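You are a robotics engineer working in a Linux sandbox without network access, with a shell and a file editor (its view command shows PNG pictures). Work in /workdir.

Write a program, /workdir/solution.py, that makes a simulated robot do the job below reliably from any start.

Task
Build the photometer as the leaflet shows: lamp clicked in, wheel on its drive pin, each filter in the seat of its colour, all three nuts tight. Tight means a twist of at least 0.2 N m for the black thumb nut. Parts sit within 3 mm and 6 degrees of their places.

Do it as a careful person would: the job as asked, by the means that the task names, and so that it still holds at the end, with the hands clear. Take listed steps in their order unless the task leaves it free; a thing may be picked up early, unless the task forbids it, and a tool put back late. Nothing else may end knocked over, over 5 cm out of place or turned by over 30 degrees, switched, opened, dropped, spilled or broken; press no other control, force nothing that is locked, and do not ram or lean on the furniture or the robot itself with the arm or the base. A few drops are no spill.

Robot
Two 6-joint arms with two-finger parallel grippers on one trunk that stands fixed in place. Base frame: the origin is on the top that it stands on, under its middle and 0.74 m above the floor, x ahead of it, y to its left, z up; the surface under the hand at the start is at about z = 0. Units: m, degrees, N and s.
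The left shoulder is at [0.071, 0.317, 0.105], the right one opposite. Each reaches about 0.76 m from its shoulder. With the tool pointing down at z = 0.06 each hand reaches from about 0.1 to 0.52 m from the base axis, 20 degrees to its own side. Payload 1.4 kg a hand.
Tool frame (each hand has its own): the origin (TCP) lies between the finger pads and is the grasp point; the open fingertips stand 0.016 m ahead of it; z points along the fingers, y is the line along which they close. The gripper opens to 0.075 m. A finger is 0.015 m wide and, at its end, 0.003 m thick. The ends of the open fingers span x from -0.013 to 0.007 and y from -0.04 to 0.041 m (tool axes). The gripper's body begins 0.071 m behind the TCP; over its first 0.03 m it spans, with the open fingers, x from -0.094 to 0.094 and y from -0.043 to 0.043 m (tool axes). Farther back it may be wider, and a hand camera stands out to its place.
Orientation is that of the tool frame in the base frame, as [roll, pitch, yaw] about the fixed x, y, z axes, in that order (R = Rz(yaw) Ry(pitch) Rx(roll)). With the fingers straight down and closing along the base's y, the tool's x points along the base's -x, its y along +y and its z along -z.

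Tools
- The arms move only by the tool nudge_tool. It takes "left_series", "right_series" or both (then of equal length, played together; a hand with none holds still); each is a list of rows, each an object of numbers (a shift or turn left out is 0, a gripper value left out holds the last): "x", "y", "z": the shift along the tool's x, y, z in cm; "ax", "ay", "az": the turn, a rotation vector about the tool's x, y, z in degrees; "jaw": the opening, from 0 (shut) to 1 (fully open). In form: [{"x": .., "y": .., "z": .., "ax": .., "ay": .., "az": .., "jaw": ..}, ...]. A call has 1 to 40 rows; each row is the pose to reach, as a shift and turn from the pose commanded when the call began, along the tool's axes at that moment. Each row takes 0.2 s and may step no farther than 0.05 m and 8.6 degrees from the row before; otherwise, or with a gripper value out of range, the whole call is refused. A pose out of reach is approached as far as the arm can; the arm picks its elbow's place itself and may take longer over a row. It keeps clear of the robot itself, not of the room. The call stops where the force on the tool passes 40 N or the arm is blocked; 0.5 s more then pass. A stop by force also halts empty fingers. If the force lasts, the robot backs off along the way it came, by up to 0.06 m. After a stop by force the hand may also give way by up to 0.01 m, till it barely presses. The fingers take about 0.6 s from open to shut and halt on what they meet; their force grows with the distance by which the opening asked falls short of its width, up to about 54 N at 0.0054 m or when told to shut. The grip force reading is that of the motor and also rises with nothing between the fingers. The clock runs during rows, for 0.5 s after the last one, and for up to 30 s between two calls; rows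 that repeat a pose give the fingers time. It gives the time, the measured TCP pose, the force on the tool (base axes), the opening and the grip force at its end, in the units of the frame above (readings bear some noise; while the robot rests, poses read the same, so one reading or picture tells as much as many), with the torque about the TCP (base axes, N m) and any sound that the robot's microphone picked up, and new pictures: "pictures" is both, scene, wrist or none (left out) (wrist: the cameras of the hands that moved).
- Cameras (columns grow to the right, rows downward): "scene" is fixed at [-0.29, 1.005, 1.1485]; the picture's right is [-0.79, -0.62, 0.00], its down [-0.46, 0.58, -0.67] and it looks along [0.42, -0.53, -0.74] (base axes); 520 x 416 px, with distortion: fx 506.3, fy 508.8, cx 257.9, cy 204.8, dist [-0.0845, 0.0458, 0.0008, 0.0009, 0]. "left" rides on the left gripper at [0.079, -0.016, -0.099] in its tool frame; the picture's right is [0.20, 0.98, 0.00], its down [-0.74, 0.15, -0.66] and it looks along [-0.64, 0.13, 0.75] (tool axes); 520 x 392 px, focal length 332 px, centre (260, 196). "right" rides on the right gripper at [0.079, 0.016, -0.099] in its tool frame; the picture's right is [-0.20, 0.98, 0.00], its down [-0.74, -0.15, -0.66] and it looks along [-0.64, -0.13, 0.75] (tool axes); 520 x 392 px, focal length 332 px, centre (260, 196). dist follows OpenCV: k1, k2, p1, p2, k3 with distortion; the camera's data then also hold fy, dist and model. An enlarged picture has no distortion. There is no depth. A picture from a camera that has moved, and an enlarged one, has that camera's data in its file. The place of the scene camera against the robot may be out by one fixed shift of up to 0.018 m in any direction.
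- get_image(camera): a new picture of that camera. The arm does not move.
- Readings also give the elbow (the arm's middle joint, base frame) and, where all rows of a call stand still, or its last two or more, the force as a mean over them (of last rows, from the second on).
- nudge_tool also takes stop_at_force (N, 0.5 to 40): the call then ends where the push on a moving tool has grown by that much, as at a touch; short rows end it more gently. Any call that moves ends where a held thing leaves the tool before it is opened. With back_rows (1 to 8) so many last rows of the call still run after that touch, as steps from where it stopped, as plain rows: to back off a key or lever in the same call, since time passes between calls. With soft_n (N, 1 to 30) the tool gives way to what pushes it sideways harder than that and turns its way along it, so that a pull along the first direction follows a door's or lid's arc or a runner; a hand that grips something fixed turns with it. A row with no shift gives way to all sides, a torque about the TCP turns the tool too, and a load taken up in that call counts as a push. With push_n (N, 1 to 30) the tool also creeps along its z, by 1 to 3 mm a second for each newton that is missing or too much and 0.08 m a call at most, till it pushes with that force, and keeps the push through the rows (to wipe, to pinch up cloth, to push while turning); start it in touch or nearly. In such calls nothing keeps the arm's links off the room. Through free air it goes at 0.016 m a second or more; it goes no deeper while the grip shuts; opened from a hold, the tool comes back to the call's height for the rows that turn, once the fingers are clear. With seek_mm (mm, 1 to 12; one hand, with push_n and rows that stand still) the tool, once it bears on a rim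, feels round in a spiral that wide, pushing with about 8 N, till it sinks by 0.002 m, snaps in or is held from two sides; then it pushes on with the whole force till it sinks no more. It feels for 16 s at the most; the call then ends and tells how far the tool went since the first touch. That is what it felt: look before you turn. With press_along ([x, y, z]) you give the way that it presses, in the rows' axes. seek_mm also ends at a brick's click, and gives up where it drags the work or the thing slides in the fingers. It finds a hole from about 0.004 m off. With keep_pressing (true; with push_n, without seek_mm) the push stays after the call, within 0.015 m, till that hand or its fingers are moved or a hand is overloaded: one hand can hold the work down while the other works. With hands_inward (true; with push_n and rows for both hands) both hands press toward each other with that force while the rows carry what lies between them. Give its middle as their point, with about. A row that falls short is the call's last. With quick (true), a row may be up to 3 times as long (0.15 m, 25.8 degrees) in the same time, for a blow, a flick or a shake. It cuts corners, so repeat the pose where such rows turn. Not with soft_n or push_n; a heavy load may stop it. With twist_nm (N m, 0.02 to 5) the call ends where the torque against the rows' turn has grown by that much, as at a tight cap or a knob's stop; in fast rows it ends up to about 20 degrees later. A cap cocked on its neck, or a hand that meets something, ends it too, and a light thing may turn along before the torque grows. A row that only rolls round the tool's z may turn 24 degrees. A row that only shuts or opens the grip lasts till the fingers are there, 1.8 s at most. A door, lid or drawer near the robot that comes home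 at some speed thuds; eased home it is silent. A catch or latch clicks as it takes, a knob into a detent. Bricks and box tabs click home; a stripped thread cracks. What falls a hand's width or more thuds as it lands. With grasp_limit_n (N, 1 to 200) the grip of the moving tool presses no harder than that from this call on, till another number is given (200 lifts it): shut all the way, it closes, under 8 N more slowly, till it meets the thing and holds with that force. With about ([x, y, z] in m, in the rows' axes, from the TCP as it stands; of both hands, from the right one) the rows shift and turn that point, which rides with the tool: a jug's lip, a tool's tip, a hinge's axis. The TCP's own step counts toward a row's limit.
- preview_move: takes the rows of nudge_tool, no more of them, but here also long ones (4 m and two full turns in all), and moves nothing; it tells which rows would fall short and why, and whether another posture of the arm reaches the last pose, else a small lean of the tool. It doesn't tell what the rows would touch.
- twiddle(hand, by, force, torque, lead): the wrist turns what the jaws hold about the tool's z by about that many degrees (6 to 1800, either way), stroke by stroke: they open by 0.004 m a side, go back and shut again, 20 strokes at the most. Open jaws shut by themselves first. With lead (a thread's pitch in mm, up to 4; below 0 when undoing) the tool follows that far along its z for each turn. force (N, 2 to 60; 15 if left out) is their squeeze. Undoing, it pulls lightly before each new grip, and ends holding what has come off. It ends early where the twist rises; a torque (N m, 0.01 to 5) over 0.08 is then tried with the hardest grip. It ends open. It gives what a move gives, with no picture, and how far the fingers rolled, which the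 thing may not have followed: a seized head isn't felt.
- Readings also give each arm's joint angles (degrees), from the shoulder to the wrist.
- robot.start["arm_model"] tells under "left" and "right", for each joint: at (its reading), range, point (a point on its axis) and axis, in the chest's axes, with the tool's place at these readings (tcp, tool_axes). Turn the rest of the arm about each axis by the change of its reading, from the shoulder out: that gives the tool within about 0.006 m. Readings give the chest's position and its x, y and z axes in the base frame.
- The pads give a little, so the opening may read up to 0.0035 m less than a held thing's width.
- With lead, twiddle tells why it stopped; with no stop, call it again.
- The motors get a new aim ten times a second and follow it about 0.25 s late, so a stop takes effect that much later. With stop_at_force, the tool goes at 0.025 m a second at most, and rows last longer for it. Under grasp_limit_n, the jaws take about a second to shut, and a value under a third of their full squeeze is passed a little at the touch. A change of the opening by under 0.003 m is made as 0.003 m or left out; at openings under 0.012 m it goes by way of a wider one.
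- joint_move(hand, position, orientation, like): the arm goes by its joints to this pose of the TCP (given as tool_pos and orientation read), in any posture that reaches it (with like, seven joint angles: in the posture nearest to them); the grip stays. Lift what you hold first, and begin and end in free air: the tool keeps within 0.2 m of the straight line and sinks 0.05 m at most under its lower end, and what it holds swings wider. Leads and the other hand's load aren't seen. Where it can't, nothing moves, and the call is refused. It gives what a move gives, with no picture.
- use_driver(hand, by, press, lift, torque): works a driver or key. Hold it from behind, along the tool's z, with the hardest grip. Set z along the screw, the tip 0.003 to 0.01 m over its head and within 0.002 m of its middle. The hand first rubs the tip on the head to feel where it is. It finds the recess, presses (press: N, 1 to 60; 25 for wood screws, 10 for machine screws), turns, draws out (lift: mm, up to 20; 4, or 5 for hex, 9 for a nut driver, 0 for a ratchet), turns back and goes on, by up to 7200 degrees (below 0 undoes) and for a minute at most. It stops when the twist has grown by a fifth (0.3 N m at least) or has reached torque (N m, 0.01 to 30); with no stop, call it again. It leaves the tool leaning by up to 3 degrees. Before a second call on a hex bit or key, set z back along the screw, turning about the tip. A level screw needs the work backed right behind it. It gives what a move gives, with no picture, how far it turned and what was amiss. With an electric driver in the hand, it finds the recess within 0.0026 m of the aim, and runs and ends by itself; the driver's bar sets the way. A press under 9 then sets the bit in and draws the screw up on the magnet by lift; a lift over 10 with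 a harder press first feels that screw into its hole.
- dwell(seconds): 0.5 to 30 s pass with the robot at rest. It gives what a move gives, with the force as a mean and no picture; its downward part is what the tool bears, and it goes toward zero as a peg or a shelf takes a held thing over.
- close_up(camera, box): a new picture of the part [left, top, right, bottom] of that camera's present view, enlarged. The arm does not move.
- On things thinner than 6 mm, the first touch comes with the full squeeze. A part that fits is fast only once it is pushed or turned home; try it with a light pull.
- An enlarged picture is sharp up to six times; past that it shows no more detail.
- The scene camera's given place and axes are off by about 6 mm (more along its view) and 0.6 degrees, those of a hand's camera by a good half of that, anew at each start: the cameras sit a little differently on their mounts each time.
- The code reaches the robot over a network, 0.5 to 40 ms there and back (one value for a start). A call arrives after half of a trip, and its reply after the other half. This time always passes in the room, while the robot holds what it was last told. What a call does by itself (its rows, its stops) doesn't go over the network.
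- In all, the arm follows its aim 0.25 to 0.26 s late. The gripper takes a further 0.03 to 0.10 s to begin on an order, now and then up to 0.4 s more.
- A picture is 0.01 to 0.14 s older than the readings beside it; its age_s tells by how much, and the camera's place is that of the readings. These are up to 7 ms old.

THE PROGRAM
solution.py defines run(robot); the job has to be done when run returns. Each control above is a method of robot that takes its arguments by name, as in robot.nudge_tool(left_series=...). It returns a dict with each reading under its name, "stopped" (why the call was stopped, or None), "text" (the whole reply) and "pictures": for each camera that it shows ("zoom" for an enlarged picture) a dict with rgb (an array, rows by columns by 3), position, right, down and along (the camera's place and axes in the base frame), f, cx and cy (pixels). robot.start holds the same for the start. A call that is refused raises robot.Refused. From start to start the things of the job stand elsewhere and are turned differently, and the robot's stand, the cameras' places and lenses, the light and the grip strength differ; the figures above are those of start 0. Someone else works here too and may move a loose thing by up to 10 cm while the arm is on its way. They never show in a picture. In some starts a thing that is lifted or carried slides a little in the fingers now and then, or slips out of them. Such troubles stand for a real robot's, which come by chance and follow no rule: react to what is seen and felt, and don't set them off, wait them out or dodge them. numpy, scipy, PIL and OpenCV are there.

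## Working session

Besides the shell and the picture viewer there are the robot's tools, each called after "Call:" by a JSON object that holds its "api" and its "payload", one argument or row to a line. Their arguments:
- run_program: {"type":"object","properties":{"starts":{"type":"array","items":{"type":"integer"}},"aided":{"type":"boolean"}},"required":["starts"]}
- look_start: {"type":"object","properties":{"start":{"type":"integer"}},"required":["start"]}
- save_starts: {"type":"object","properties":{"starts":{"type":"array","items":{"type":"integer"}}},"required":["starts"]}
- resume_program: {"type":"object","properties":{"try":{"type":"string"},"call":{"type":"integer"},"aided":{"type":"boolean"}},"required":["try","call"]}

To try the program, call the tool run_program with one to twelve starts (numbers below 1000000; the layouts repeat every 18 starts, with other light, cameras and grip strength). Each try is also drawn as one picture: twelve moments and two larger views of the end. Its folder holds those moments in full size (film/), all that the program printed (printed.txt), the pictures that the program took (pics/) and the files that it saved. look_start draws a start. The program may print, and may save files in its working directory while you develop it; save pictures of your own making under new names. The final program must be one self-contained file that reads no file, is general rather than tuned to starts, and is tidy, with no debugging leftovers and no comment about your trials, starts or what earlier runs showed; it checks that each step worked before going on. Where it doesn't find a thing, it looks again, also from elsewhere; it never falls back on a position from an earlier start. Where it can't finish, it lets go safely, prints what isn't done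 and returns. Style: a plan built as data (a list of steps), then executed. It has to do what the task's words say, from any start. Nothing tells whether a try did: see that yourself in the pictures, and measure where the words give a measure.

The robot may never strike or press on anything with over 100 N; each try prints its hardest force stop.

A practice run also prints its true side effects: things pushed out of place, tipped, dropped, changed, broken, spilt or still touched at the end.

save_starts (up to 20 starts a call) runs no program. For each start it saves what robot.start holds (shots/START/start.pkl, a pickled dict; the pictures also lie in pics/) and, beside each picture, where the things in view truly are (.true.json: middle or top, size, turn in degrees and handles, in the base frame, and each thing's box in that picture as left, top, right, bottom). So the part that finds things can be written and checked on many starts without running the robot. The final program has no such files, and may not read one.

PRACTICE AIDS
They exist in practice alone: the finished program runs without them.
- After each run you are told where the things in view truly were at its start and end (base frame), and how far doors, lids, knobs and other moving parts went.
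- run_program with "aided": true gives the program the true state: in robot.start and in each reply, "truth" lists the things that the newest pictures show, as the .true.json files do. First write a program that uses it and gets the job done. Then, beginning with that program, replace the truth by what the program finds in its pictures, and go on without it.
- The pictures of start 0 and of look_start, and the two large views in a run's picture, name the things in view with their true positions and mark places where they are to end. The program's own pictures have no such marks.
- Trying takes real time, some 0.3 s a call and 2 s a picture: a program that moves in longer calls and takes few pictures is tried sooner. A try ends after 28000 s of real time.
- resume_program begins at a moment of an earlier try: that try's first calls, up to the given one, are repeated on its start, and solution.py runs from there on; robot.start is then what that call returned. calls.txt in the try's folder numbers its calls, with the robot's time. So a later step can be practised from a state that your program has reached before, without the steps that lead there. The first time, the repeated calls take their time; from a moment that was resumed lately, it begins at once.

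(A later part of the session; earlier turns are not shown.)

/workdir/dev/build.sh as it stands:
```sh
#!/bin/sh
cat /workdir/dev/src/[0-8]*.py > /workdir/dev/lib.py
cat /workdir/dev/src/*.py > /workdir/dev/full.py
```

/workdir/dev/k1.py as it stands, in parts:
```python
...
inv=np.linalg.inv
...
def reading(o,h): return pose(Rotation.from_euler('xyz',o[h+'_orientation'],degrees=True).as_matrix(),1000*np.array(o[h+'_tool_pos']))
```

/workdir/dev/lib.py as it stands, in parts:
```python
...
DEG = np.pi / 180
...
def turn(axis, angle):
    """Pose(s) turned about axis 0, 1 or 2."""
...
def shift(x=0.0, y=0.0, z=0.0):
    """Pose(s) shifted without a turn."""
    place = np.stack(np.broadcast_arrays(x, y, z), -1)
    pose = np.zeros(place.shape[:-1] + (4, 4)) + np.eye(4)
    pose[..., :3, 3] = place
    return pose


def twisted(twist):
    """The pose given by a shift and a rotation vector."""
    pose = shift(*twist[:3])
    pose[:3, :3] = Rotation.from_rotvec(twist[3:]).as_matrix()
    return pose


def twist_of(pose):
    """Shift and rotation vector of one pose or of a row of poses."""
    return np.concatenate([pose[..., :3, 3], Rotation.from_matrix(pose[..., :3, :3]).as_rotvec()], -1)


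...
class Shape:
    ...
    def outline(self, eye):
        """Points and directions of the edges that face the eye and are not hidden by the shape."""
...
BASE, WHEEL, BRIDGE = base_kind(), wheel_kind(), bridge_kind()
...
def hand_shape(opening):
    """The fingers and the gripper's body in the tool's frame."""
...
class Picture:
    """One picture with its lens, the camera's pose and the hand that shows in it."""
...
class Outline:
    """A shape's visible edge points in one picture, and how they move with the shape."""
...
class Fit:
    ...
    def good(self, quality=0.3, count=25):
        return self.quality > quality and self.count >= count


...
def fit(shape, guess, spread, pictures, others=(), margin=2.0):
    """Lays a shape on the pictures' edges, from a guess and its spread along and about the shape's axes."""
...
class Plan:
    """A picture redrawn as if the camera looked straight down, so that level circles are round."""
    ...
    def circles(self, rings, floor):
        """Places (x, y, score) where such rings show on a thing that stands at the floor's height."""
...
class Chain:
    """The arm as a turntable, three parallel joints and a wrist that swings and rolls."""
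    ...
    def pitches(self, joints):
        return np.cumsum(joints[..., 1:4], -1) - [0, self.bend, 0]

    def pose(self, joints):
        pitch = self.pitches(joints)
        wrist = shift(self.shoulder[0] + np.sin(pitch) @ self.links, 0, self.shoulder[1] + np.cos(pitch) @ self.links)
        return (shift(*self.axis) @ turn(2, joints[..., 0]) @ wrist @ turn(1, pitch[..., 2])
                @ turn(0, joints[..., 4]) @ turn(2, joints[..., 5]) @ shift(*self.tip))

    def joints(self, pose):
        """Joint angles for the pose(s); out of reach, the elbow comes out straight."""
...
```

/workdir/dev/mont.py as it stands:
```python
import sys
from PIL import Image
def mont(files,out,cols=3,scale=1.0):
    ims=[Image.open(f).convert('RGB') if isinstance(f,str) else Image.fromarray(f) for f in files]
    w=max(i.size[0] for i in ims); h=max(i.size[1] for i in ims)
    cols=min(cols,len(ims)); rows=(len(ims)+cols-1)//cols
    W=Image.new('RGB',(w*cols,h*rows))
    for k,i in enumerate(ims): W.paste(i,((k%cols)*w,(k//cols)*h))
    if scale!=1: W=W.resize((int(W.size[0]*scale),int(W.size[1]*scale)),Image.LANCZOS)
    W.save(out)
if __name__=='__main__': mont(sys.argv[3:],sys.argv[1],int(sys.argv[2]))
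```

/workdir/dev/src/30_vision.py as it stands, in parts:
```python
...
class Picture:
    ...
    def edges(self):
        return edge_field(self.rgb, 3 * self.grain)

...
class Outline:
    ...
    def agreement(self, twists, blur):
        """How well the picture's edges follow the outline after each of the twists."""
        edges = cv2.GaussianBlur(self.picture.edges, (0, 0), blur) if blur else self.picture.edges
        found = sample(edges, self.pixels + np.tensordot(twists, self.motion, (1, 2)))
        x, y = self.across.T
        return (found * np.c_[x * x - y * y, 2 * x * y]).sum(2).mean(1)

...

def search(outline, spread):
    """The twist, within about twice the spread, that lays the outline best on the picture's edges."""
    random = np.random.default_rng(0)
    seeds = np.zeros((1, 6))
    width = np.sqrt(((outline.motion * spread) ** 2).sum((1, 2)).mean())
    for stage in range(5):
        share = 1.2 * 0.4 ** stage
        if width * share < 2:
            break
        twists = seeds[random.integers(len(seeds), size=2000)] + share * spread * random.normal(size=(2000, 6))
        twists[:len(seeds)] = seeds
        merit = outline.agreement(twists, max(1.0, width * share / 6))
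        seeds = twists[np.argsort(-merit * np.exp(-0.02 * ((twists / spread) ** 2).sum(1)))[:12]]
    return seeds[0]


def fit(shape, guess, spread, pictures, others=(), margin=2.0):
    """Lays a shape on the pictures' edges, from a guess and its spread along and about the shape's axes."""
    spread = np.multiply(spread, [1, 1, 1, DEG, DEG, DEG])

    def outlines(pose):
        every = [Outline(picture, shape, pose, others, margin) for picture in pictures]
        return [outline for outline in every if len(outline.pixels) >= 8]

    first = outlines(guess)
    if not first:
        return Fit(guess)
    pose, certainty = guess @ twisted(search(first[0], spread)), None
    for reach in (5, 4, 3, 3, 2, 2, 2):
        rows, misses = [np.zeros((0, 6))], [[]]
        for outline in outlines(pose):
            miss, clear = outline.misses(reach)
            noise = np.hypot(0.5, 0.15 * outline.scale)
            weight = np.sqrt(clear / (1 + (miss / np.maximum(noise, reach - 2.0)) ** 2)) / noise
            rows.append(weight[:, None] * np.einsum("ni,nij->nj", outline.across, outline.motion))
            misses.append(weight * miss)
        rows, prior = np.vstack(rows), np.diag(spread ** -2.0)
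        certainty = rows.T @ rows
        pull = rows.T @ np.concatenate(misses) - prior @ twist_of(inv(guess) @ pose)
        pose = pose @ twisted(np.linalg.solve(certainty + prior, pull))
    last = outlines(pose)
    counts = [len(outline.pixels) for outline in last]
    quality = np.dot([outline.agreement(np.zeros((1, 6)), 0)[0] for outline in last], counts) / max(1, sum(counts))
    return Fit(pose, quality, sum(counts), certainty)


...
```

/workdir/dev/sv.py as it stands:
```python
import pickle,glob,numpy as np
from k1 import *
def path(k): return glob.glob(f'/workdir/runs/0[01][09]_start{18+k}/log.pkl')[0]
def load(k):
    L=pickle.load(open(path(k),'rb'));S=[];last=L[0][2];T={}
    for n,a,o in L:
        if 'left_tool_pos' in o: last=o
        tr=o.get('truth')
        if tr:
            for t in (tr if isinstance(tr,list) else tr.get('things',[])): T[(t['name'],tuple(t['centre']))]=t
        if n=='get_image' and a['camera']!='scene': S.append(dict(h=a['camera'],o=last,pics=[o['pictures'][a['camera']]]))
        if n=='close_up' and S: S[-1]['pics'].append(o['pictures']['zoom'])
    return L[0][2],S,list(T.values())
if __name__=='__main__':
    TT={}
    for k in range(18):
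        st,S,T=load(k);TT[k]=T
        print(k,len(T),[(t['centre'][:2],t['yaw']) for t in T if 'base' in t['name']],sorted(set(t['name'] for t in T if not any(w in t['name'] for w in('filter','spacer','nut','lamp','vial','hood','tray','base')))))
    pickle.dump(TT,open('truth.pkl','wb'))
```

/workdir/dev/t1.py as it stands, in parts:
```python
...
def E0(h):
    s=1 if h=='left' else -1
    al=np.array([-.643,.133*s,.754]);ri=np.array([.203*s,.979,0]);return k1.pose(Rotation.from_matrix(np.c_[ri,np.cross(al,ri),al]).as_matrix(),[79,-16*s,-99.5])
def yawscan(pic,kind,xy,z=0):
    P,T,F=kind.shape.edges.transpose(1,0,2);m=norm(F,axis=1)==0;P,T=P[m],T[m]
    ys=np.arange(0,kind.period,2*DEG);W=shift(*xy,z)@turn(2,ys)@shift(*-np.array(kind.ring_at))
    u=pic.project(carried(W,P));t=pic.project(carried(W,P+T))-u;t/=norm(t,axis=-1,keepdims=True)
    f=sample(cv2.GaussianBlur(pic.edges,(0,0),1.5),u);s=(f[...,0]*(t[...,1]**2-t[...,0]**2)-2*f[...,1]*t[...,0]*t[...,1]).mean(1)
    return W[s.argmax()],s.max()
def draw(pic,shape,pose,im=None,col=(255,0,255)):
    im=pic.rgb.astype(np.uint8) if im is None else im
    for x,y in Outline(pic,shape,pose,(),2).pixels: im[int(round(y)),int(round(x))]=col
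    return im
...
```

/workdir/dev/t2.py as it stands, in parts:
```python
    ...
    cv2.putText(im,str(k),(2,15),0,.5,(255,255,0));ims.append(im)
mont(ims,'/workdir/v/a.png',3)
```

Call:
{"api": "run_program", "payload": {
  "starts": [19,22,27,33,26],
  "aided": true
}}

```text
start 19: the program ran to its end; ended at 79 s after 138 calls; force stops 0; side effects: none; picture: runs/011_start19/film.png
truly, at the start (base frame, m): white lamp diffuser middle [0.241, -0.338, 0.011], turned -57.0 degrees; filter wheel middle [0.438, 0.147, 0.01], turned -33.0 degrees; red colour filter middle [0.289, 0.119, 0.012], turned -91.0 degrees; orange colour filter middle [0.238, 0.17, 0.012], turned -91.0 degrees; yellow colour filter middle [0.291, 0.219, 0.012], turned -91.0 degrees; green colour filter middle [0.236, 0.07, 0.012], turned -91.0 degrees; teal colour filter middle [0.239, 0.22, 0.012], turned -91.0 degrees; blue colour filter middle [0.287, 0.069, 0.012], turned -91.0 degrees; purple colour filter middle [0.237, 0.12, 0.012], turned -91.0 degrees; white colour filter middle [0.29, 0.169, 0.012], turned -91.0 degrees; spacer tube middle [0.269, -0.38, 0.028], turned -57.0 degrees; spacer tube middle [0.296, -0.422, 0.028], turned -57.0 degrees; blue vial bridge middle [0.421, -0.309, 0.012], turned -7.0 degrees; brown standard vial middle [0.486, -0.372, 0.027], turned -98.0 degrees; black sensor hood middle [0.136, 0.068, 0.031], turned -43.0 degrees; brass lamp plug middle [0.171, -0.324, 0.012], turned -57.0 degrees
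truly, at the end (base frame, m): white lamp diffuser middle [0.241, -0.338, 0.011], turned -57.0 degrees; filter wheel middle [0.438, 0.147, 0.01], turned -33.0 degrees; red colour filter middle [0.289, 0.119, 0.012], turned -91.0 degrees; orange colour filter middle [0.238, 0.17, 0.012], turned -91.0 degrees; yellow colour filter middle [0.291, 0.219, 0.012], turned -91.0 degrees; green colour filter middle [0.236, 0.07, 0.012], turned -91.0 degrees; teal colour filter middle [0.239, 0.22, 0.012], turned -91.0 degrees; blue colour filter middle [0.287, 0.069, 0.012], turned -91.0 degrees; purple colour filter middle [0.237, 0.12, 0.012], turned -91.0 degrees; white colour filter middle [0.29, 0.169, 0.012], turned -91.0 degrees; spacer tube middle [0.269, -0.38, 0.028], turned -57.0 degrees; spacer tube middle [0.296, -0.422, 0.028], turned -57.0 degrees; blue vial bridge middle [0.421, -0.309, 0.012], turned -7.0 degrees; brown standard vial middle [0.486, -0.372, 0.027], turned -98.0 degrees; black sensor hood middle [0.136, 0.068, 0.031], turned -43.0 degrees; brass lamp plug middle [0.171, -0.324, 0.012], turned -57.0 degrees
left 246
right 349
wall 110.79215002059937

start 22: the program ran to its end; ended at 69 s after 138 calls; force stops 0; side effects: none; picture: runs/011_start22/film.png
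truly, at the start (base frame, m): filter wheel middle [0.46, 0.253, 0.01], turned -46.0 degrees; red colour filter middle [0.296, 0.24, 0.012], turned -90.0 degrees; orange colour filter middle [0.244, 0.29, 0.012], turned -90.0 degrees; yellow colour filter middle [0.296, 0.34, 0.012], turned -90.0 degrees; green colour filter middle [0.244, 0.19, 0.012], turned -90.0 degrees; teal colour filter middle [0.244, 0.34, 0.012], turned -90.0 degrees; blue colour filter middle [0.296, 0.19, 0.012], turned -90.0 degrees; purple colour filter middle [0.244, 0.24, 0.012], turned -90.0 degrees; white colour filter middle [0.296, 0.29, 0.012], turned -90.0 degrees; spacer tube middle [0.326, -0.353, 0.028], turned -86.0 degrees; blue vial bridge middle [0.591, -0.277, 0.012], turned -49.0 degrees; brown standard vial middle [0.473, -0.198, 0.027], turned 120.0 degrees; black sensor hood middle [0.216, 0.435, 0.031], turned -23.0 degrees; black thumb nut middle [0.267, -0.257, 0.012], turned -86.0 degrees; black thumb nut middle [0.271, -0.307, 0.012], turned -86.0 degrees; black thumb nut middle [0.274, -0.357, 0.012], turned -86.0 degrees
truly, at the end (base frame, m): white lamp diffuser middle [0.319, -0.253, 0.011], turned -86.0 degrees; filter wheel middle [0.46, 0.253, 0.01], turned -46.0 degrees; red colour filter middle [0.296, 0.24, 0.012], turned -90.0 degrees; orange colour filter middle [0.244, 0.29, 0.012], turned -90.0 degrees; yellow colour filter middle [0.296, 0.34, 0.012], turned -90.0 degrees; green colour filter middle [0.244, 0.19, 0.012], turned -90.0 degrees; teal colour filter middle [0.244, 0.34, 0.012], turned -90.0 degrees; blue colour filter middle [0.296, 0.19, 0.012], turned -90.0 degrees; purple colour filter middle [0.244, 0.24, 0.012], turned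 -90.0 degrees; white colour filter middle [0.296, 0.29, 0.012], turned -90.0 degrees; spacer tube middle [0.323, -0.303, 0.028], turned -86.0 degrees; spacer tube middle [0.326, -0.353, 0.028], turned -86.0 degrees; blue vial bridge middle [0.591, -0.277, 0.012], turned -49.0 degrees; brown standard vial middle [0.473, -0.198, 0.027], turned 120.0 degrees; black sensor hood middle [0.216, 0.435, 0.031], turned -23.0 degrees; brass lamp plug middle [0.264, -0.207, 0.012], turned -86.0 degrees
left 369
right 338
wall 103.4944179058075

start 27: the program ran to its end; ended at 78 s after 138 calls; force stops 0; side effects: none; picture: runs/011_start27/film.png
truly, at the start (base frame, m): white lamp diffuser middle [0.302, -0.354, 0.011], turned -89.0 degrees; filter wheel middle [0.447, 0.248, 0.01], turned 90.0 degrees; red colour filter middle [0.273, 0.134, 0.012], turned -92.0 degrees; orange colour filter middle [0.223, 0.185, 0.012], turned -92.0 degrees; green colour filter middle [0.22, 0.085, 0.012], turned -92.0 degrees; blue colour filter middle [0.272, 0.084, 0.012], turned -92.0 degrees; purple colour filter middle [0.221, 0.135, 0.012], turned -92.0 degrees; white colour filter middle [0.275, 0.184, 0.012], turned -92.0 degrees; spacer tube middle [0.303, -0.404, 0.028], turned -89.0 degrees; spacer tube middle [0.304, -0.454, 0.028], turned -89.0 degrees; blue vial bridge middle [0.494, -0.376, 0.012], turned 125.0 degrees; black sensor hood middle [0.278, 0.366, 0.031], turned -164.0 degrees; brass lamp plug middle [0.249, -0.305, 0.012], turned -89.0 degrees; black thumb nut middle [0.25, -0.355, 0.012], turned -89.0 degrees; black thumb nut middle [0.251, -0.405, 0.012], turned -89.0 degrees; black thumb nut middle [0.252, -0.455, 0.012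], turned -89.0 degrees
truly, at the end (base frame, m): white lamp diffuser middle [0.302, -0.354, 0.011], turned -89.0 degrees; filter wheel middle [0.447, 0.248, 0.01], turned 90.0 degrees; red colour filter middle [0.273, 0.134, 0.012], turned -92.0 degrees; yellow colour filter middle [0.276, 0.234, 0.012], turned -92.0 degrees; green colour filter middle [0.22, 0.085, 0.012], turned -92.0 degrees; teal colour filter middle [0.224, 0.235, 0.012], turned -92.0 degrees; blue colour filter middle [0.272, 0.084, 0.012], turned -92.0 degrees; purple colour filter middle [0.221, 0.135, 0.012], turned -92.0 degrees; white colour filter middle [0.275, 0.184, 0.012], turned -92.0 degrees; spacer tube middle [0.303, -0.404, 0.028], turned -89.0 degrees; spacer tube middle [0.304, -0.454, 0.028], turned -89.0 degrees; blue vial bridge middle [0.494, -0.376, 0.012], turned 125.0 degrees; black sensor hood middle [0.278, 0.366, 0.031], turned -164.0 degrees; brass lamp plug middle [0.249, -0.305, 0.012], turned -89.0 degrees; black thumb nut middle [0.25, -0.355, 0.012], turned -89.0 degrees; black thumb nut middle [0.251, -0.405, 0.012], turned -89.0 degrees
left 233
right 352
wall 111.41565585136414

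start 33: the program ran to its end; ended at 78 s after 138 calls; force stops 0; side effects: none; picture: runs/011_start33/film.png
truly, at the start (base frame, m): white lamp diffuser middle [0.324, -0.262, 0.011], turned -81.0 degrees; filter wheel middle [0.517, 0.367, 0.01], turned -78.0 degrees; red colour filter middle [0.319, 0.262, 0.012], turned -91.0 degrees; orange colour filter middle [0.268, 0.313, 0.012], turned -91.0 degrees; yellow colour filter middle [0.321, 0.362, 0.012], turned -91.0 degrees; green colour filter middle [0.265, 0.213, 0.012], turned -91.0 degrees; teal colour filter middle [0.269, 0.363, 0.012], turned -91.0 degrees; blue colour filter middle [0.317, 0.212, 0.012], turned -91.0 degrees; purple colour filter middle [0.267, 0.263, 0.012], turned -91.0 degrees; white colour filter middle [0.32, 0.312, 0.012], turned -91.0 degrees; spacer tube middle [0.332, -0.311, 0.028], turned -81.0 degrees; spacer tube middle [0.34, -0.361, 0.028], turned -81.0 degrees; blue vial bridge middle [0.484, -0.319, 0.012], turned 32.0 degrees; brown standard vial middle [0.183, -0.247, 0.027], turned -12.0 degrees; brass lamp plug middle [0.264, -0.221, 0.012], turned -81.0 degrees; black thumb nut middle [0.272, -0.27, 0.012], turned -81.0 degrees
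truly, at the end (base frame, m): white lamp diffuser middle [0.324, -0.262, 0.011], turned -81.0 degrees; filter wheel middle [0.517, 0.367, 0.01], turned -78.0 degrees; orange colour filter middle [0.268, 0.313, 0.012], turned -91.0 degrees; teal colour filter middle [0.269, 0.363, 0.012], turned -91.0 degrees; purple colour filter middle [0.267, 0.263, 0.012], turned -91.0 degrees; spacer tube middle [0.332, -0.311, 0.028], turned -81.0 degrees; spacer tube middle [0.34, -0.361, 0.028], turned -81.0 degrees; blue vial bridge middle [0.484, -0.319, 0.012], turned 32.0 degrees; brown standard vial middle [0.183, -0.247, 0.027], turned -12.0 degrees; black sensor hood middle [0.51, 0.056, 0.031], turned 56.0 degrees; brass lamp plug middle [0.264, -0.221, 0.012], turned -81.0 degrees; black thumb nut middle [0.272, -0.27, 0.012], turned -81.0 degrees; black thumb nut middle [0.28, -0.32, 0.012], turned -81.0 degrees; black thumb nut middle [0.288, -0.369, 0.012], turned -81.0 degrees; steel parts tray middle [0.293, 0.287, 0.006], turned -91.0 degrees; steel parts tray middle [0.302, -0.291, 0.006], turned -81.0 degrees
left 337
right 346
wall 110.24365973472595

start 26: the program ran to its end; ended at 71 s after 138 calls; force stops 0; side effects: none; picture: runs/011_start26/film.png
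truly, at the start (base frame, m): white lamp diffuser middle [0.338, -0.563, 0.011], turned -97.0 degrees; filter wheel middle [0.396, -0.076, 0.01], turned -39.0 degrees; red colour filter middle [0.21, -0.05, 0.012], turned -64.0 degrees; orange colour filter middle [0.142, -0.027, 0.012], turned -64.0 degrees; yellow colour filter middle [0.167, 0.041, 0.012], turned -64.0 degrees; green colour filter middle [0.185, -0.117, 0.012], turned -64.0 degrees; teal colour filter middle [0.12, 0.018, 0.012], turned -64.0 degrees; blue colour filter middle [0.232, -0.095, 0.012], turned -64.0 degrees; purple colour filter middle [0.163, -0.072, 0.012], turned -64.0 degrees; white colour filter middle [0.189, -0.004, 0.012], turned -64.0 degrees; spacer tube middle [0.332, -0.612, 0.028], turned -97.0 degrees; spacer tube middle [0.327, -0.662, 0.028], turned -97.0 degrees; blue vial bridge middle [0.126, -0.56, 0.012], turned 170.0 degrees; brown standard vial middle [0.543, -0.602, 0.027], turned -85.0 degrees; black sensor hood middle [0.45, 0.062, 0.031], turned -106.0 degrees; brass lamp plug middle [0.293, -0.507, 0.012], turned -97.0 degrees
truly, at the end (base frame, m): white lamp diffuser middle [0.338, -0.563, 0.011], turned -97.0 degrees; filter wheel middle [0.396, -0.076, 0.01], turned -39.0 degrees; red colour filter middle [0.21, -0.05, 0.012], turned -64.0 degrees; orange colour filter middle [0.142, -0.027, 0.012], turned -64.0 degrees; yellow colour filter middle [0.167, 0.041, 0.012], turned -64.0 degrees; green colour filter middle [0.185, -0.117, 0.012], turned -64.0 degrees; teal colour filter middle [0.12, 0.018, 0.012], turned -64.0 degrees; blue colour filter middle [0.232, -0.095, 0.012], turned -64.0 degrees; purple colour filter middle [0.163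, -0.072, 0.012], turned -64.0 degrees; white colour filter middle [0.189, -0.004, 0.012], turned -64.0 degrees; spacer tube middle [0.332, -0.612, 0.028], turned -97.0 degrees; spacer tube middle [0.327, -0.662, 0.028], turned -97.0 degrees; blue vial bridge middle [0.126, -0.56, 0.012], turned 170.0 degrees; brown standard vial middle [0.543, -0.602, 0.027], turned -85.0 degrees; black sensor hood middle [0.45, 0.062, 0.031], turned -106.0 degrees; black thumb nut middle [0.287, -0.556, 0.012], turned -97.0 degrees
left 28
right 275
wall 107.29482173919678
```

```bash
cd /workdir/dev
cat > t3.py <<'E'
from t1 import *
R={}
for st in (19,22,27,33,26):
    start,B,V=pickle.load(open(f'/workdir/runs/011_start{st}/cal.pkl','rb'));out=[];t=time.time()
    W=shift(B[0],B[1],0)@turn(2,-90*DEG)
    for s in V:
        h=s['h'];tool=k1.reading(s['o'],h);pics=[Picture(p,tool@E0(h),(hand_shape(75),tool)) for p in s['pics']]
        G=W
        C=[c for c in Plan(pics[0]).circles(BASE.rings,0) if norm(c[:2]-B[:2]-[0,30])<50]
        if C: G,_=yawscan(pics[0],BASE,C[0][:2])
        F=fit(BASE.shape,G,[4,4,10,2,2,2] if C else [12,12,10,2,2,2],pics[:1],margin=5)
        F1=fit(BASE.shape,F.pose,[1,1,2,1,1,1],pics[:1],margin=5)
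        F=fit(BASE.shape,F.pose,[1,1,2,1,1,1],pics,margin=5)
        if F.good(.55,150): out.append(dict(h=h,q=Chain(start['arm_model'][h],start['chest position']).joints(tool),prev=s['prev'],X=inv(pics[0].eye)@F.pose,cert=F.certainty,d=twist_of(inv(F.pose)@F1.pose)))
    R[st]=(start['arm_model'],start['chest position'],B,out)
    print(st,len(out),len(V),f'{time.time()-t:.0f}s','sd',np.median([np.sqrt(np.diag(inv(o['cert']))) for o in out],0)/[1,1,1,DEG,DEG,DEG],'wide-vs-all',np.sqrt(np.mean([o['d']**2 for o in out],0))/[1,1,1,DEG,DEG,DEG])
pickle.dump(R,open('calfits.pkl','wb'))
E
python3 t3.py
cat > t4.py <<'E'
from t1 import *
R=pickle.load(open('calfits.pkl','rb'))
def torque(c,q):
    def U(q):
        z=np.cos(c.pitches(q))*c.links;T=c.pose(q)@shift(-30,0,-95)
        return 9.81e-3*(1.4*z[...,0]/2+1.0*(z[...,0]+z[...,1]/2)+.7*z.sum(-1)+.9*T[...,2,3])
    return -np.stack([(U(q+e*1e-4)-U(q))/1e-4 for e in np.eye(6)],-1)
names=dict(off=6,E=6,base=3,mount=3,flex=6,gsign=6,dirn=6,gain=6,link=3)
sig=dict(off=3,E=np.array([4,4,4,.5,.5,.5]),base=np.array([30,30,5]),mount=np.array([5,1,1]),flex=1,gsign=1,dirn=1,gain=1,link=3)
def solve(st,h,use,show=False):
    am,ch,B,V=R[st];c=Chain(am[h],ch);V=[v for v in V if v['h']==h];q=np.array([v['q'] for v in V]);X=np.array([v['X'] for v in V]);tau=torque(c,q);dr=np.tanh((q-np.array([v['prev'] for v in V]))/DEG);L0=c.links.copy()
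    def un(x):
        p={k:np.zeros(n) for k,n in names.items()};i=0
        for k in use: p[k]=x[i:i+names[k]]*sig[k];i+=names[k]
        return p
    def res(x):
        p=un(x);c.links=L0+p['link']
        T=c.pose(q+DEG*(p['off']+p['flex']*tau+p['gsign']*np.tanh(tau/.05)+p['dirn']*dr+p['gain']*(q-q.mean(0))))@E0(h)@twisted(p['E']*[1,1,1,DEG,DEG,DEG])@X
        W=shift(B[0]+p['base'][0],B[1]+p['base'][1],p['mount'][0])@turn(2,(-90+p['base'][2])*DEG)@turn(0,p['mount'][1]*DEG)@turn(1,p['mount'][2]*DEG)
        return twist_of(inv(W@shift(0,0,60))@T@shift(0,0,60))/[1,1,1,DEG,DEG,DEG]
    n=sum(names[k] for k in use)
    x=least_squares(lambda x:np.r_[(res(x)/[.4,.4,.4,.12,.12,.12]).ravel(),x],np.zeros(n)).x
    if show: print(st,h,len(V),{k:v.round(2).tolist() for k,v in un(x).items() if k in use})
    return res(x),x
if __name__=='__main__':
  for use in(['off','E','base'],['off','E','base','mount'],['off','E','base','flex'],['off','E','base','gsign'],['off','E','base','dirn'],['off','E','base','gain'],['off','E','base','link'],['off','E','base','flex','dirn'],['off','E','base','flex','gsign'],['off','E','base','flex','gsign','dirn']):
    r=np.vstack([solve(st,h,use)[0] for st in R for h in('left','right')]);print(use[3:],np.sqrt((r**2).mean(0)))
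  for st in (19,22,27):
    for h in('left','right'): solve(st,h,['off','E','base','flex','gsign','dirn'],True)
E
python3 t4.py
```

```text
19 12 32 8s sd [0.07 0.07 0.08 0.05 0.04 0.03] wide-vs-all [0.51 0.45 0.46 0.3  0.16 0.17]
22 28 32 8s sd [0.08 0.07 0.09 0.04 0.04 0.03] wide-vs-all [0.58 0.6  0.65 0.21 0.23 0.14]
27 13 32 8s sd [0.05 0.08 0.08 0.04 0.03 0.03] wide-vs-all [0.67 0.42 0.5  0.37 0.66 0.71]
33 24 32 8s sd [0.07 0.07 0.08 0.04 0.03 0.03] wide-vs-all [0.41 0.49 0.51 0.23 0.15 0.18]
26 19 32 9s sd [0.04 0.08 0.09 0.04 0.03 0.03] wide-vs-all [0.64 1.1  0.74 0.25 0.21 0.12]
[] [1.22 1.42 1.33 0.41 0.46 0.35]
['mount'] [1.13 1.31 1.11 0.38 0.4  0.35]
['flex'] [1.19 1.21 1.2  0.35 0.42 0.32]
['gsign'] [1.22 1.36 1.16 0.39 0.43 0.3 ]
['dirn'] [0.9  1.04 1.16 0.34 0.37 0.31]
['gain'] [1.18 1.22 1.2  0.34 0.42 0.26]
['link'] [1.2  1.24 1.26 0.41 0.46 0.36]
['flex', 'dirn'] [0.92 0.93 1.03 0.31 0.33 0.29]
['flex', 'gsign'] [1.11 1.11 1.08 0.35 0.39 0.3 ]
['flex', 'gsign', 'dirn'] [0.88 0.85 0.95 0.31 0.3  0.27]
19 left 1 {'off': [0.76, -0.06, 0.38, 1.45, 0.28, -0.62], 'E': [0.12, 0.39, -0.2, 0.03, -0.0, -0.03], 'base': [-3.34, 0.23, -1.5], 'flex': [0.0, -0.07, 0.23, 0.09, 0.0, 0.0], 'gsign': [0.0, -0.01, 0.04, 0.16, 0.03, 0.04], 'dirn': [0.02, -0.01, -0.04, 0.16, -0.03, -0.07]}
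19 right 11 {'off': [-0.87, -0.52, 0.16, 2.4, -2.74, -0.78], 'E': [-1.34, -4.12, 5.44, -0.0, -0.03, 0.01], 'base': [-7.44, 5.99, 0.89], 'flex': [0.0, -0.03, -0.06, 0.32, 1.57, -0.01], 'gsign': [0.0, 0.5, 0.02, -0.09, 0.15, 0.11], 'dirn': [0.02, -0.15, -0.09, -0.29, -0.17, -0.25]}
22 left 15 {'off': [0.3, 0.13, -1.01, 1.67, 0.04, -5.14], 'E': [-2.04, -4.14, 1.95, -0.12, 0.25, 0.13], 'base': [-1.52, -2.81, -0.23], 'flex': [0.0, 0.03, 0.0, 0.19, 0.9, 0.07], 'gsign': [0.0, 0.01, -0.11, 0.17, 0.06, 0.26], 'dirn': [0.02, 0.03, 0.06, -0.11, -0.19, -0.03]}
22 right 13 {'off': [-0.14, 0.75, -1.19, 0.02, 0.57, 0.14], 'E': [-1.28, 1.84, -1.7, -0.52, -0.24, -0.15], 'base': [3.36, 1.36, 0.68], 'flex': [-0.0, -0.05, 0.31, 0.29, 1.03, 0.06], 'gsign': [-0.0, 0.08, -0.13, 0.0, -0.21, 0.12], 'dirn': [-0.05, -0.1, 0.05, -0.12, -0.23, -0.33]}
27 left 3 {'off': [0.46, -5.04, 2.11, -1.49, -0.1, 1.19], 'E': [-3.43, 1.76, 11.27, 0.66, -0.64, -0.39], 'base': [-10.87, -1.04, 0.97], 'flex': [-0.0, 0.01, 1.04, -0.33, 0.34, -0.12], 'gsign': [0.0, -0.56, 0.23, -0.17, 0.55, -2.29], 'dirn': [-0.0, 1.29, 2.32, 3.67, -0.01, 0.13]}
27 right 10 {'off': [0.22, 2.18, -5.2, -2.43, -0.1, 3.83], 'E': [2.89, -6.66, 0.36, -0.99, -0.05, -0.05], 'base': [20.84, 7.27, 0.44], 'flex': [-0.0, -0.31, 0.69, -0.09, 0.58, -0.11], 'gsign': [-0.0, 0.42, -0.58, -0.27, 0.0, 0.36], 'dirn': [-0.14, 0.41, -0.0, -0.18, -0.08, 0.28]}
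```

```bash
cd /workdir/dev; cat > t5.py <<'E'
from t1 import *
st=19
start,B,V=pickle.load(open(f'/workdir/runs/011_start{st}/cal.pkl','rb'));ims=[]
W=shift(B[0],B[1],0)@turn(2,-90*DEG)
for s in V[0:12:2]+V[16:28:2]:
    h=s['h'];tool=k1.reading(s['o'],h);pics=[Picture(p,tool@E0(h),(hand_shape(75),tool)) for p in s['pics']]
    G=W
    C=[c for c in Plan(pics[0]).circles(BASE.rings,0) if norm(c[:2]-B[:2]-[0,30])<50]
    if C: G,_=yawscan(pics[0],BASE,C[0][:2])
    F=fit(BASE.shape,G,[4,4,10,2,2,2] if C else [12,12,10,2,2,2],pics[:1],margin=5)
    im=draw(pics[0],BASE.shape,G,None,(0,255,0));im=draw(pics[0],BASE.shape,F.pose,im);cv2.putText(im,f'{len(C)} {F.quality:.2f} {F.count}',(2,385),0,.6,(255,255,0));ims.append(im)
mont(ims,'/workdir/v/a.png',3)
E
python3 t5.py
```

```text
(no output)
```

View /workdir/v/a.png

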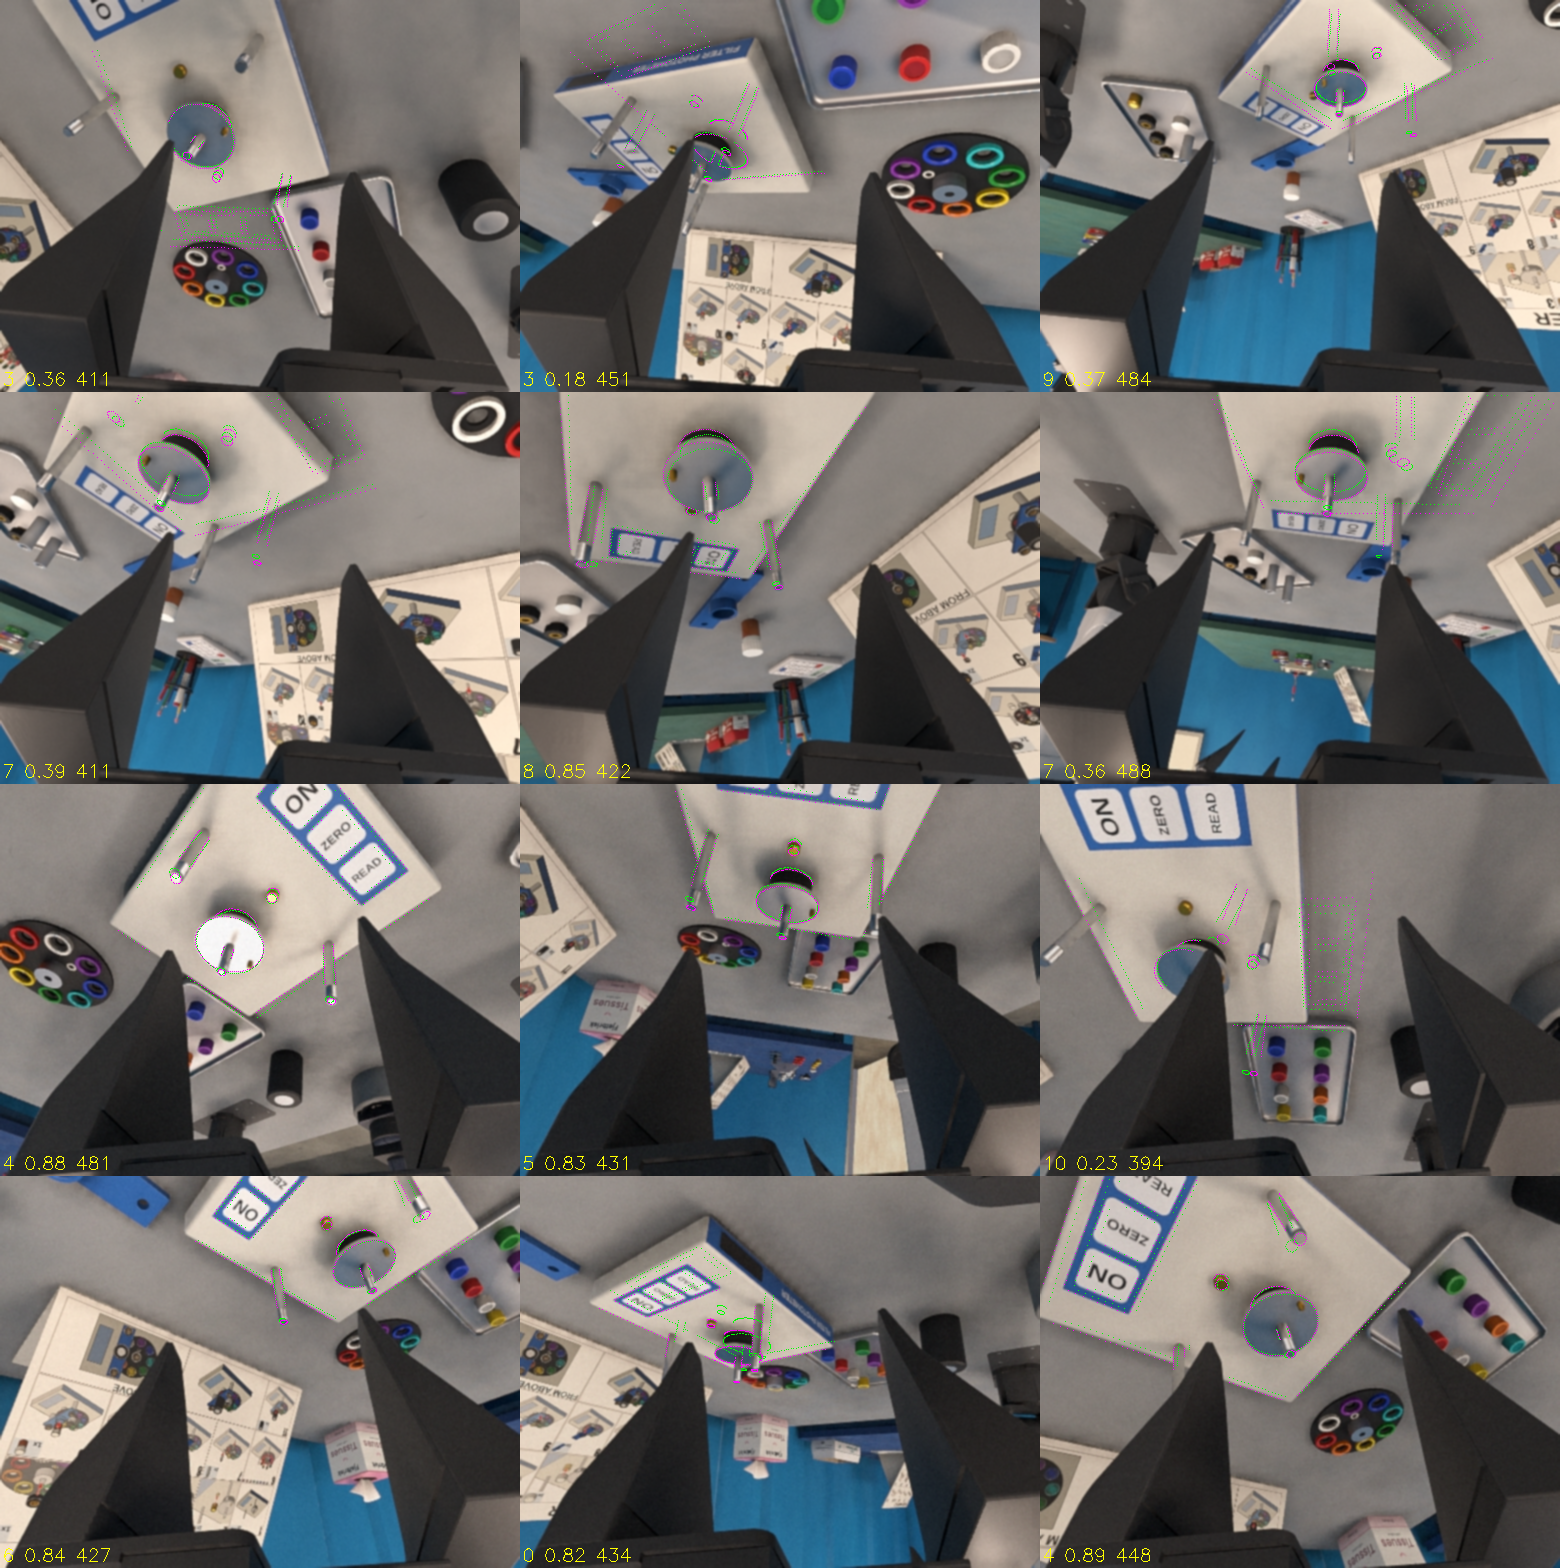

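```bash
cd /workdir/dev; python3 - <<'E'
s=open('src/30_vision.py').read()
a=s.index('def search(');b=s.index('def fit(')
s=s[:a]+'''def search(outline, spread):
    """The twist, within about twice the spread, that lays the outline best on the picture's edges."""
    random = np.random.default_rng(0)
    motion = outline.motion * spread
    squares, axes = np.linalg.eigh(np.einsum("nij,nik->jk", motion, motion) / len(motion))
    seeds, width = np.zeros((1, 6)), 1.5 * np.sqrt(squares[-1])
    while width > 1:
        steps = random.normal(size=(1200, 6)) / np.sqrt(0.7 + squares / width ** 2) @ axes.T
        tries = np.vstack([seeds, seeds[random.integers(len(seeds), size=len(steps))] + steps])
        merit = outline.agreement(tries * spread, max(0.8, width / 4)) * np.exp(-0.01 * (tries ** 2).sum(1))
        seeds, width = tries[np.argsort(-merit)[:15]], 0.65 * width
    return seeds[0] * spread


'''+s[b:]
s=s.replace('for reach in (5, 4, 3, 3, 2, 2, 2):','for reach in (5, 4, 4, 3, 3, 2, 2, 2):')
open('src/30_vision.py','w').write(s)
s=open('t3.py').read()
s=s.replace("""        C=[c for c in Plan(pics[0]).circles(BASE.rings,0) if norm(c[:2]-B[:2]-[0,30])<50]
        if C: G,_=yawscan(pics[0],BASE,C[0][:2])
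""","").replace("[4,4,10,2,2,2] if C else [12,12,10,2,2,2]","[12,12,10,2,2,2]").replace("F.good(.55,150)","F.good(.7,150)").replace("        if F.good(","        print(f'{F.quality:.2f}',end=' ')\n        if F.good(")
open('t3.py','w').write(s)
E
./build.sh; python3 t3.py; python3 t4.py
```

```text
0.77 0.83 0.73 0.86 0.59 0.78 0.83 0.79 0.72 0.67 0.56 0.73 0.84 0.61 0.62 0.82 0.70 0.81 0.55 0.56 0.82 0.68 0.62 0.78 0.82 0.59 0.85 0.69 0.70 0.65 0.65 0.51 19 16 32 11s sd [0.08 0.08 0.09 0.05 0.04 0.03] wide-vs-all [0.93 0.49 0.5  0.27 0.25 0.3 ]
0.81 0.84 0.71 0.80 0.63 0.59 0.82 0.83 0.79 0.79 0.81 0.81 0.83 0.82 0.88 0.81 0.90 0.81 0.92 0.86 0.86 0.84 0.62 0.83 0.71 0.81 0.83 0.81 0.83 0.79 0.74 0.82 22 29 32 11s sd [0.08 0.07 0.09 0.04 0.03 0.03] wide-vs-all [0.73 0.61 0.68 0.22 0.23 0.12]
0.77 0.72 0.84 0.75 0.83 0.82 0.77 0.62 0.89 0.73 0.80 0.67 0.81 0.77 0.91 0.83 0.87 0.81 0.80 0.76 0.82 0.84 0.80 0.74 0.85 0.85 0.70 0.80 0.60 0.84 0.84 0.78 27 28 32 11s sd [0.08 0.06 0.09 0.04 0.03 0.03] wide-vs-all [0.81 0.68 0.6  0.22 0.22 0.19]
0.89 0.79 0.62 0.64 0.59 0.81 0.54 0.80 0.78 0.56 0.81 0.65 0.66 0.85 0.72 0.84 0.86 0.74 0.71 0.60 0.74 0.84 0.79 0.49 0.62 0.86 0.85 0.62 0.63 0.80 0.60 0.81 33 19 32 11s sd [0.08 0.07 0.08 0.04 0.03 0.03] wide-vs-all [0.56 0.74 0.79 0.26 0.13 0.21]
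0.84 0.92 0.78 0.62 0.78 0.65 0.49 0.77 0.84 0.87 0.67 0.64 0.62 0.75 0.83 0.77 0.67 0.88 0.57 0.73 0.74 0.70 0.90 0.67 0.78 0.79 0.53 0.67 0.63 0.81 0.78 0.72 26 19 32 11s sd [0.09 0.08 0.09 0.04 0.03 0.03] wide-vs-all [0.66 0.71 0.49 0.26 0.16 0.2 ]
[] [1.21 1.33 1.44 0.4  0.41 0.34]
['mount'] [1.12 1.13 1.22 0.37 0.36 0.33]
['flex'] [1.17 1.25 1.23 0.37 0.36 0.31]
['gsign'] [1.17 1.32 1.43 0.39 0.4  0.32]
['dirn'] [1.06 1.11 1.32 0.36 0.34 0.3 ]
['gain'] [1.14 1.14 1.27 0.36 0.36 0.28]
['link'] [1.16 1.14 1.34 0.39 0.41 0.34]
['flex', 'dirn'] [0.96 1.07 1.03 0.35 0.3  0.28]
['flex', 'gsign'] [1.06 1.22 1.22 0.37 0.35 0.31]
['flex', 'gsign', 'dirn'] [0.92 1.03 1.03 0.35 0.3  0.26]
19 left 11 {'off': [0.25, 0.39, 0.31, 3.1, -0.51, -2.82], 'E': [-1.83, -4.34, -2.69, -0.29, 0.2, 0.17], 'base': [-5.02, -0.96, 0.39], 'flex': [-0.0, -0.03, -0.05, -0.29, 0.09, 0.12], 'gsign': [0.0, 0.04, 0.03, 0.34, 0.12, 0.45], 'dirn': [0.06, -0.15, -0.29, -0.38, -0.27, 0.26]}
19 right 5 {'off': [-0.66, 1.46, -1.37, 2.46, -1.75, 0.54], 'E': [-1.89, -5.53, 5.46, -0.8, 0.09, 0.18], 'base': [-2.42, 8.08, 0.53], 'flex': [0.0, -0.15, 0.06, 0.32, -0.74, 0.04], 'gsign': [0.0, 0.32, -0.15, -0.12, 0.03, 0.17], 'dirn': [-0.09, 0.7, 0.88, 0.55, -0.69, -1.48]}
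22 left 14 {'off': [0.31, 0.29, -1.45, 1.84, 0.14, -5.02], 'E': [-1.74, -4.54, 2.39, -0.08, 0.26, 0.13], 'base': [-1.3, -2.75, -0.3], 'flex': [-0.0, 0.03, 0.04, 0.24, 0.98, 0.07], 'gsign': [0.0, 0.03, -0.16, 0.19, 0.13, 0.2], 'dirn': [-0.01, 0.04, 0.05, -0.09, -0.1, -0.05]}
22 right 15 {'off': [-0.15, 0.39, -2.19, 0.39, 0.55, 0.18], 'E': [-0.79, 0.46, 0.15, -0.44, -0.26, -0.19], 'base': [2.38, 1.07, 0.62], 'flex': [0.0, -0.02, 0.46, 0.31, 0.64, 0.01], 'gsign': [-0.0, 0.04, -0.24, 0.04, -0.1, 0.19], 'dirn': [-0.09, -0.08, 0.07, -0.08, -0.31, -0.25]}
27 left 14 {'off': [0.64, -0.51, 0.1, 3.4, 0.41, 1.18], 'E': [-2.98, -1.05, 1.16, 0.04, -0.26, -0.05], 'base': [-9.39, -2.3, 0.34], 'flex': [0.0, 0.1, 0.06, 0.12, 0.35, 0.13], 'gsign': [0.0, -0.06, 0.01, 0.38, 0.02, -0.11], 'dirn': [0.0, -0.23, -0.08, -0.15, -0.11, -0.26]}
27 right 14 {'off': [0.21, 0.17, -0.29, -2.99, -0.22, 4.01], 'E': [3.03, -4.65, -0.24, -0.6, -0.07, -0.06], 'base': [17.5, 5.73, 0.36], 'flex': [-0.0, -0.05, -0.05, 0.09, -0.19, -0.07], 'gsign': [-0.0, 0.02, -0.03, -0.32, 0.09, 0.25], 'dirn': [-0.04, 0.0, -0.08, -0.11, -0.17, -0.12]}
```

```bash
cd /workdir/dev; cat > t5.py <<'E'
from t1 import *
st=19
start,B,V=pickle.load(open(f'/workdir/runs/011_start{st}/cal.pkl','rb'));ims=[]
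W=shift(B[0],B[1],0)@turn(2,-90*DEG)
for s in [V[i] for i in(4,10,18,19)]:
    h=s['h'];tool=k1.reading(s['o'],h);pics=[Picture(p,tool@E0(h),(hand_shape(75),tool)) for p in s['pics']]
    print([(p['f'],p['cx'],p['cy'],p['rgb'].shape,p.get('age_s')) for p in s['pics']])
    F=fit(BASE.shape,W,[12,12,10,2,2,2],pics[:1],margin=5);q=[F.quality]
    for _ in range(3): F=fit(BASE.shape,F.pose,[4,4,4,2,2,2],pics[:1],margin=5);q.append(F.quality)
    print(np.array(q),[Outline(p,BASE.shape,F.pose,(),5).agreement(np.zeros((1,6)),0) for p in pics])
    ims+=[draw(p,BASE.shape,F.pose) for p in pics]
mont(ims,'/workdir/v/a.png',3)
E
python3 t5.py
```

```text
[(331.6, 260.0, 196.0, (392, 520, 3), 0.134), (862.2, 520.0, 509.6, (392, 520, 3), 0.118), (862.2, 0.0, 509.6, (392, 520, 3), 0.134)]
[0.83 0.83 0.83 0.83] [array([0.83]), array([0.46]), array([0.24])]
[(331.6, 260.0, 196.0, (392, 520, 3), 0.135), (862.2, 520.0, 509.6, (392, 520, 3), 0.119), (862.2, 0.0, 509.6, (392, 520, 3), 0.125)]
[0.85 0.85 0.85 0.85] [array([0.85]), array([0.25]), array([0.24])]
[(331.6, 260.0, 196.0, (392, 520, 3), 0.111), (862.2, 520.0, 509.6, (392, 520, 3), 0.127), (862.2, 0.0, 509.6, (392, 520, 3), 0.111)]
[0.83 0.83 0.83 0.83] [array([0.83]), array([0.32]), array([0.12])]
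[(331.6, 260.0, 196.0, (392, 520, 3), 0.109), (862.2, 520.0, 509.6, (392, 520, 3), 0.125), (862.2, 0.0, 509.6, (392, 520, 3), 0.108)]
[0.81 0.81 0.81 0.81] [array([0.81]), array([0.35]), array([0.17])]
```

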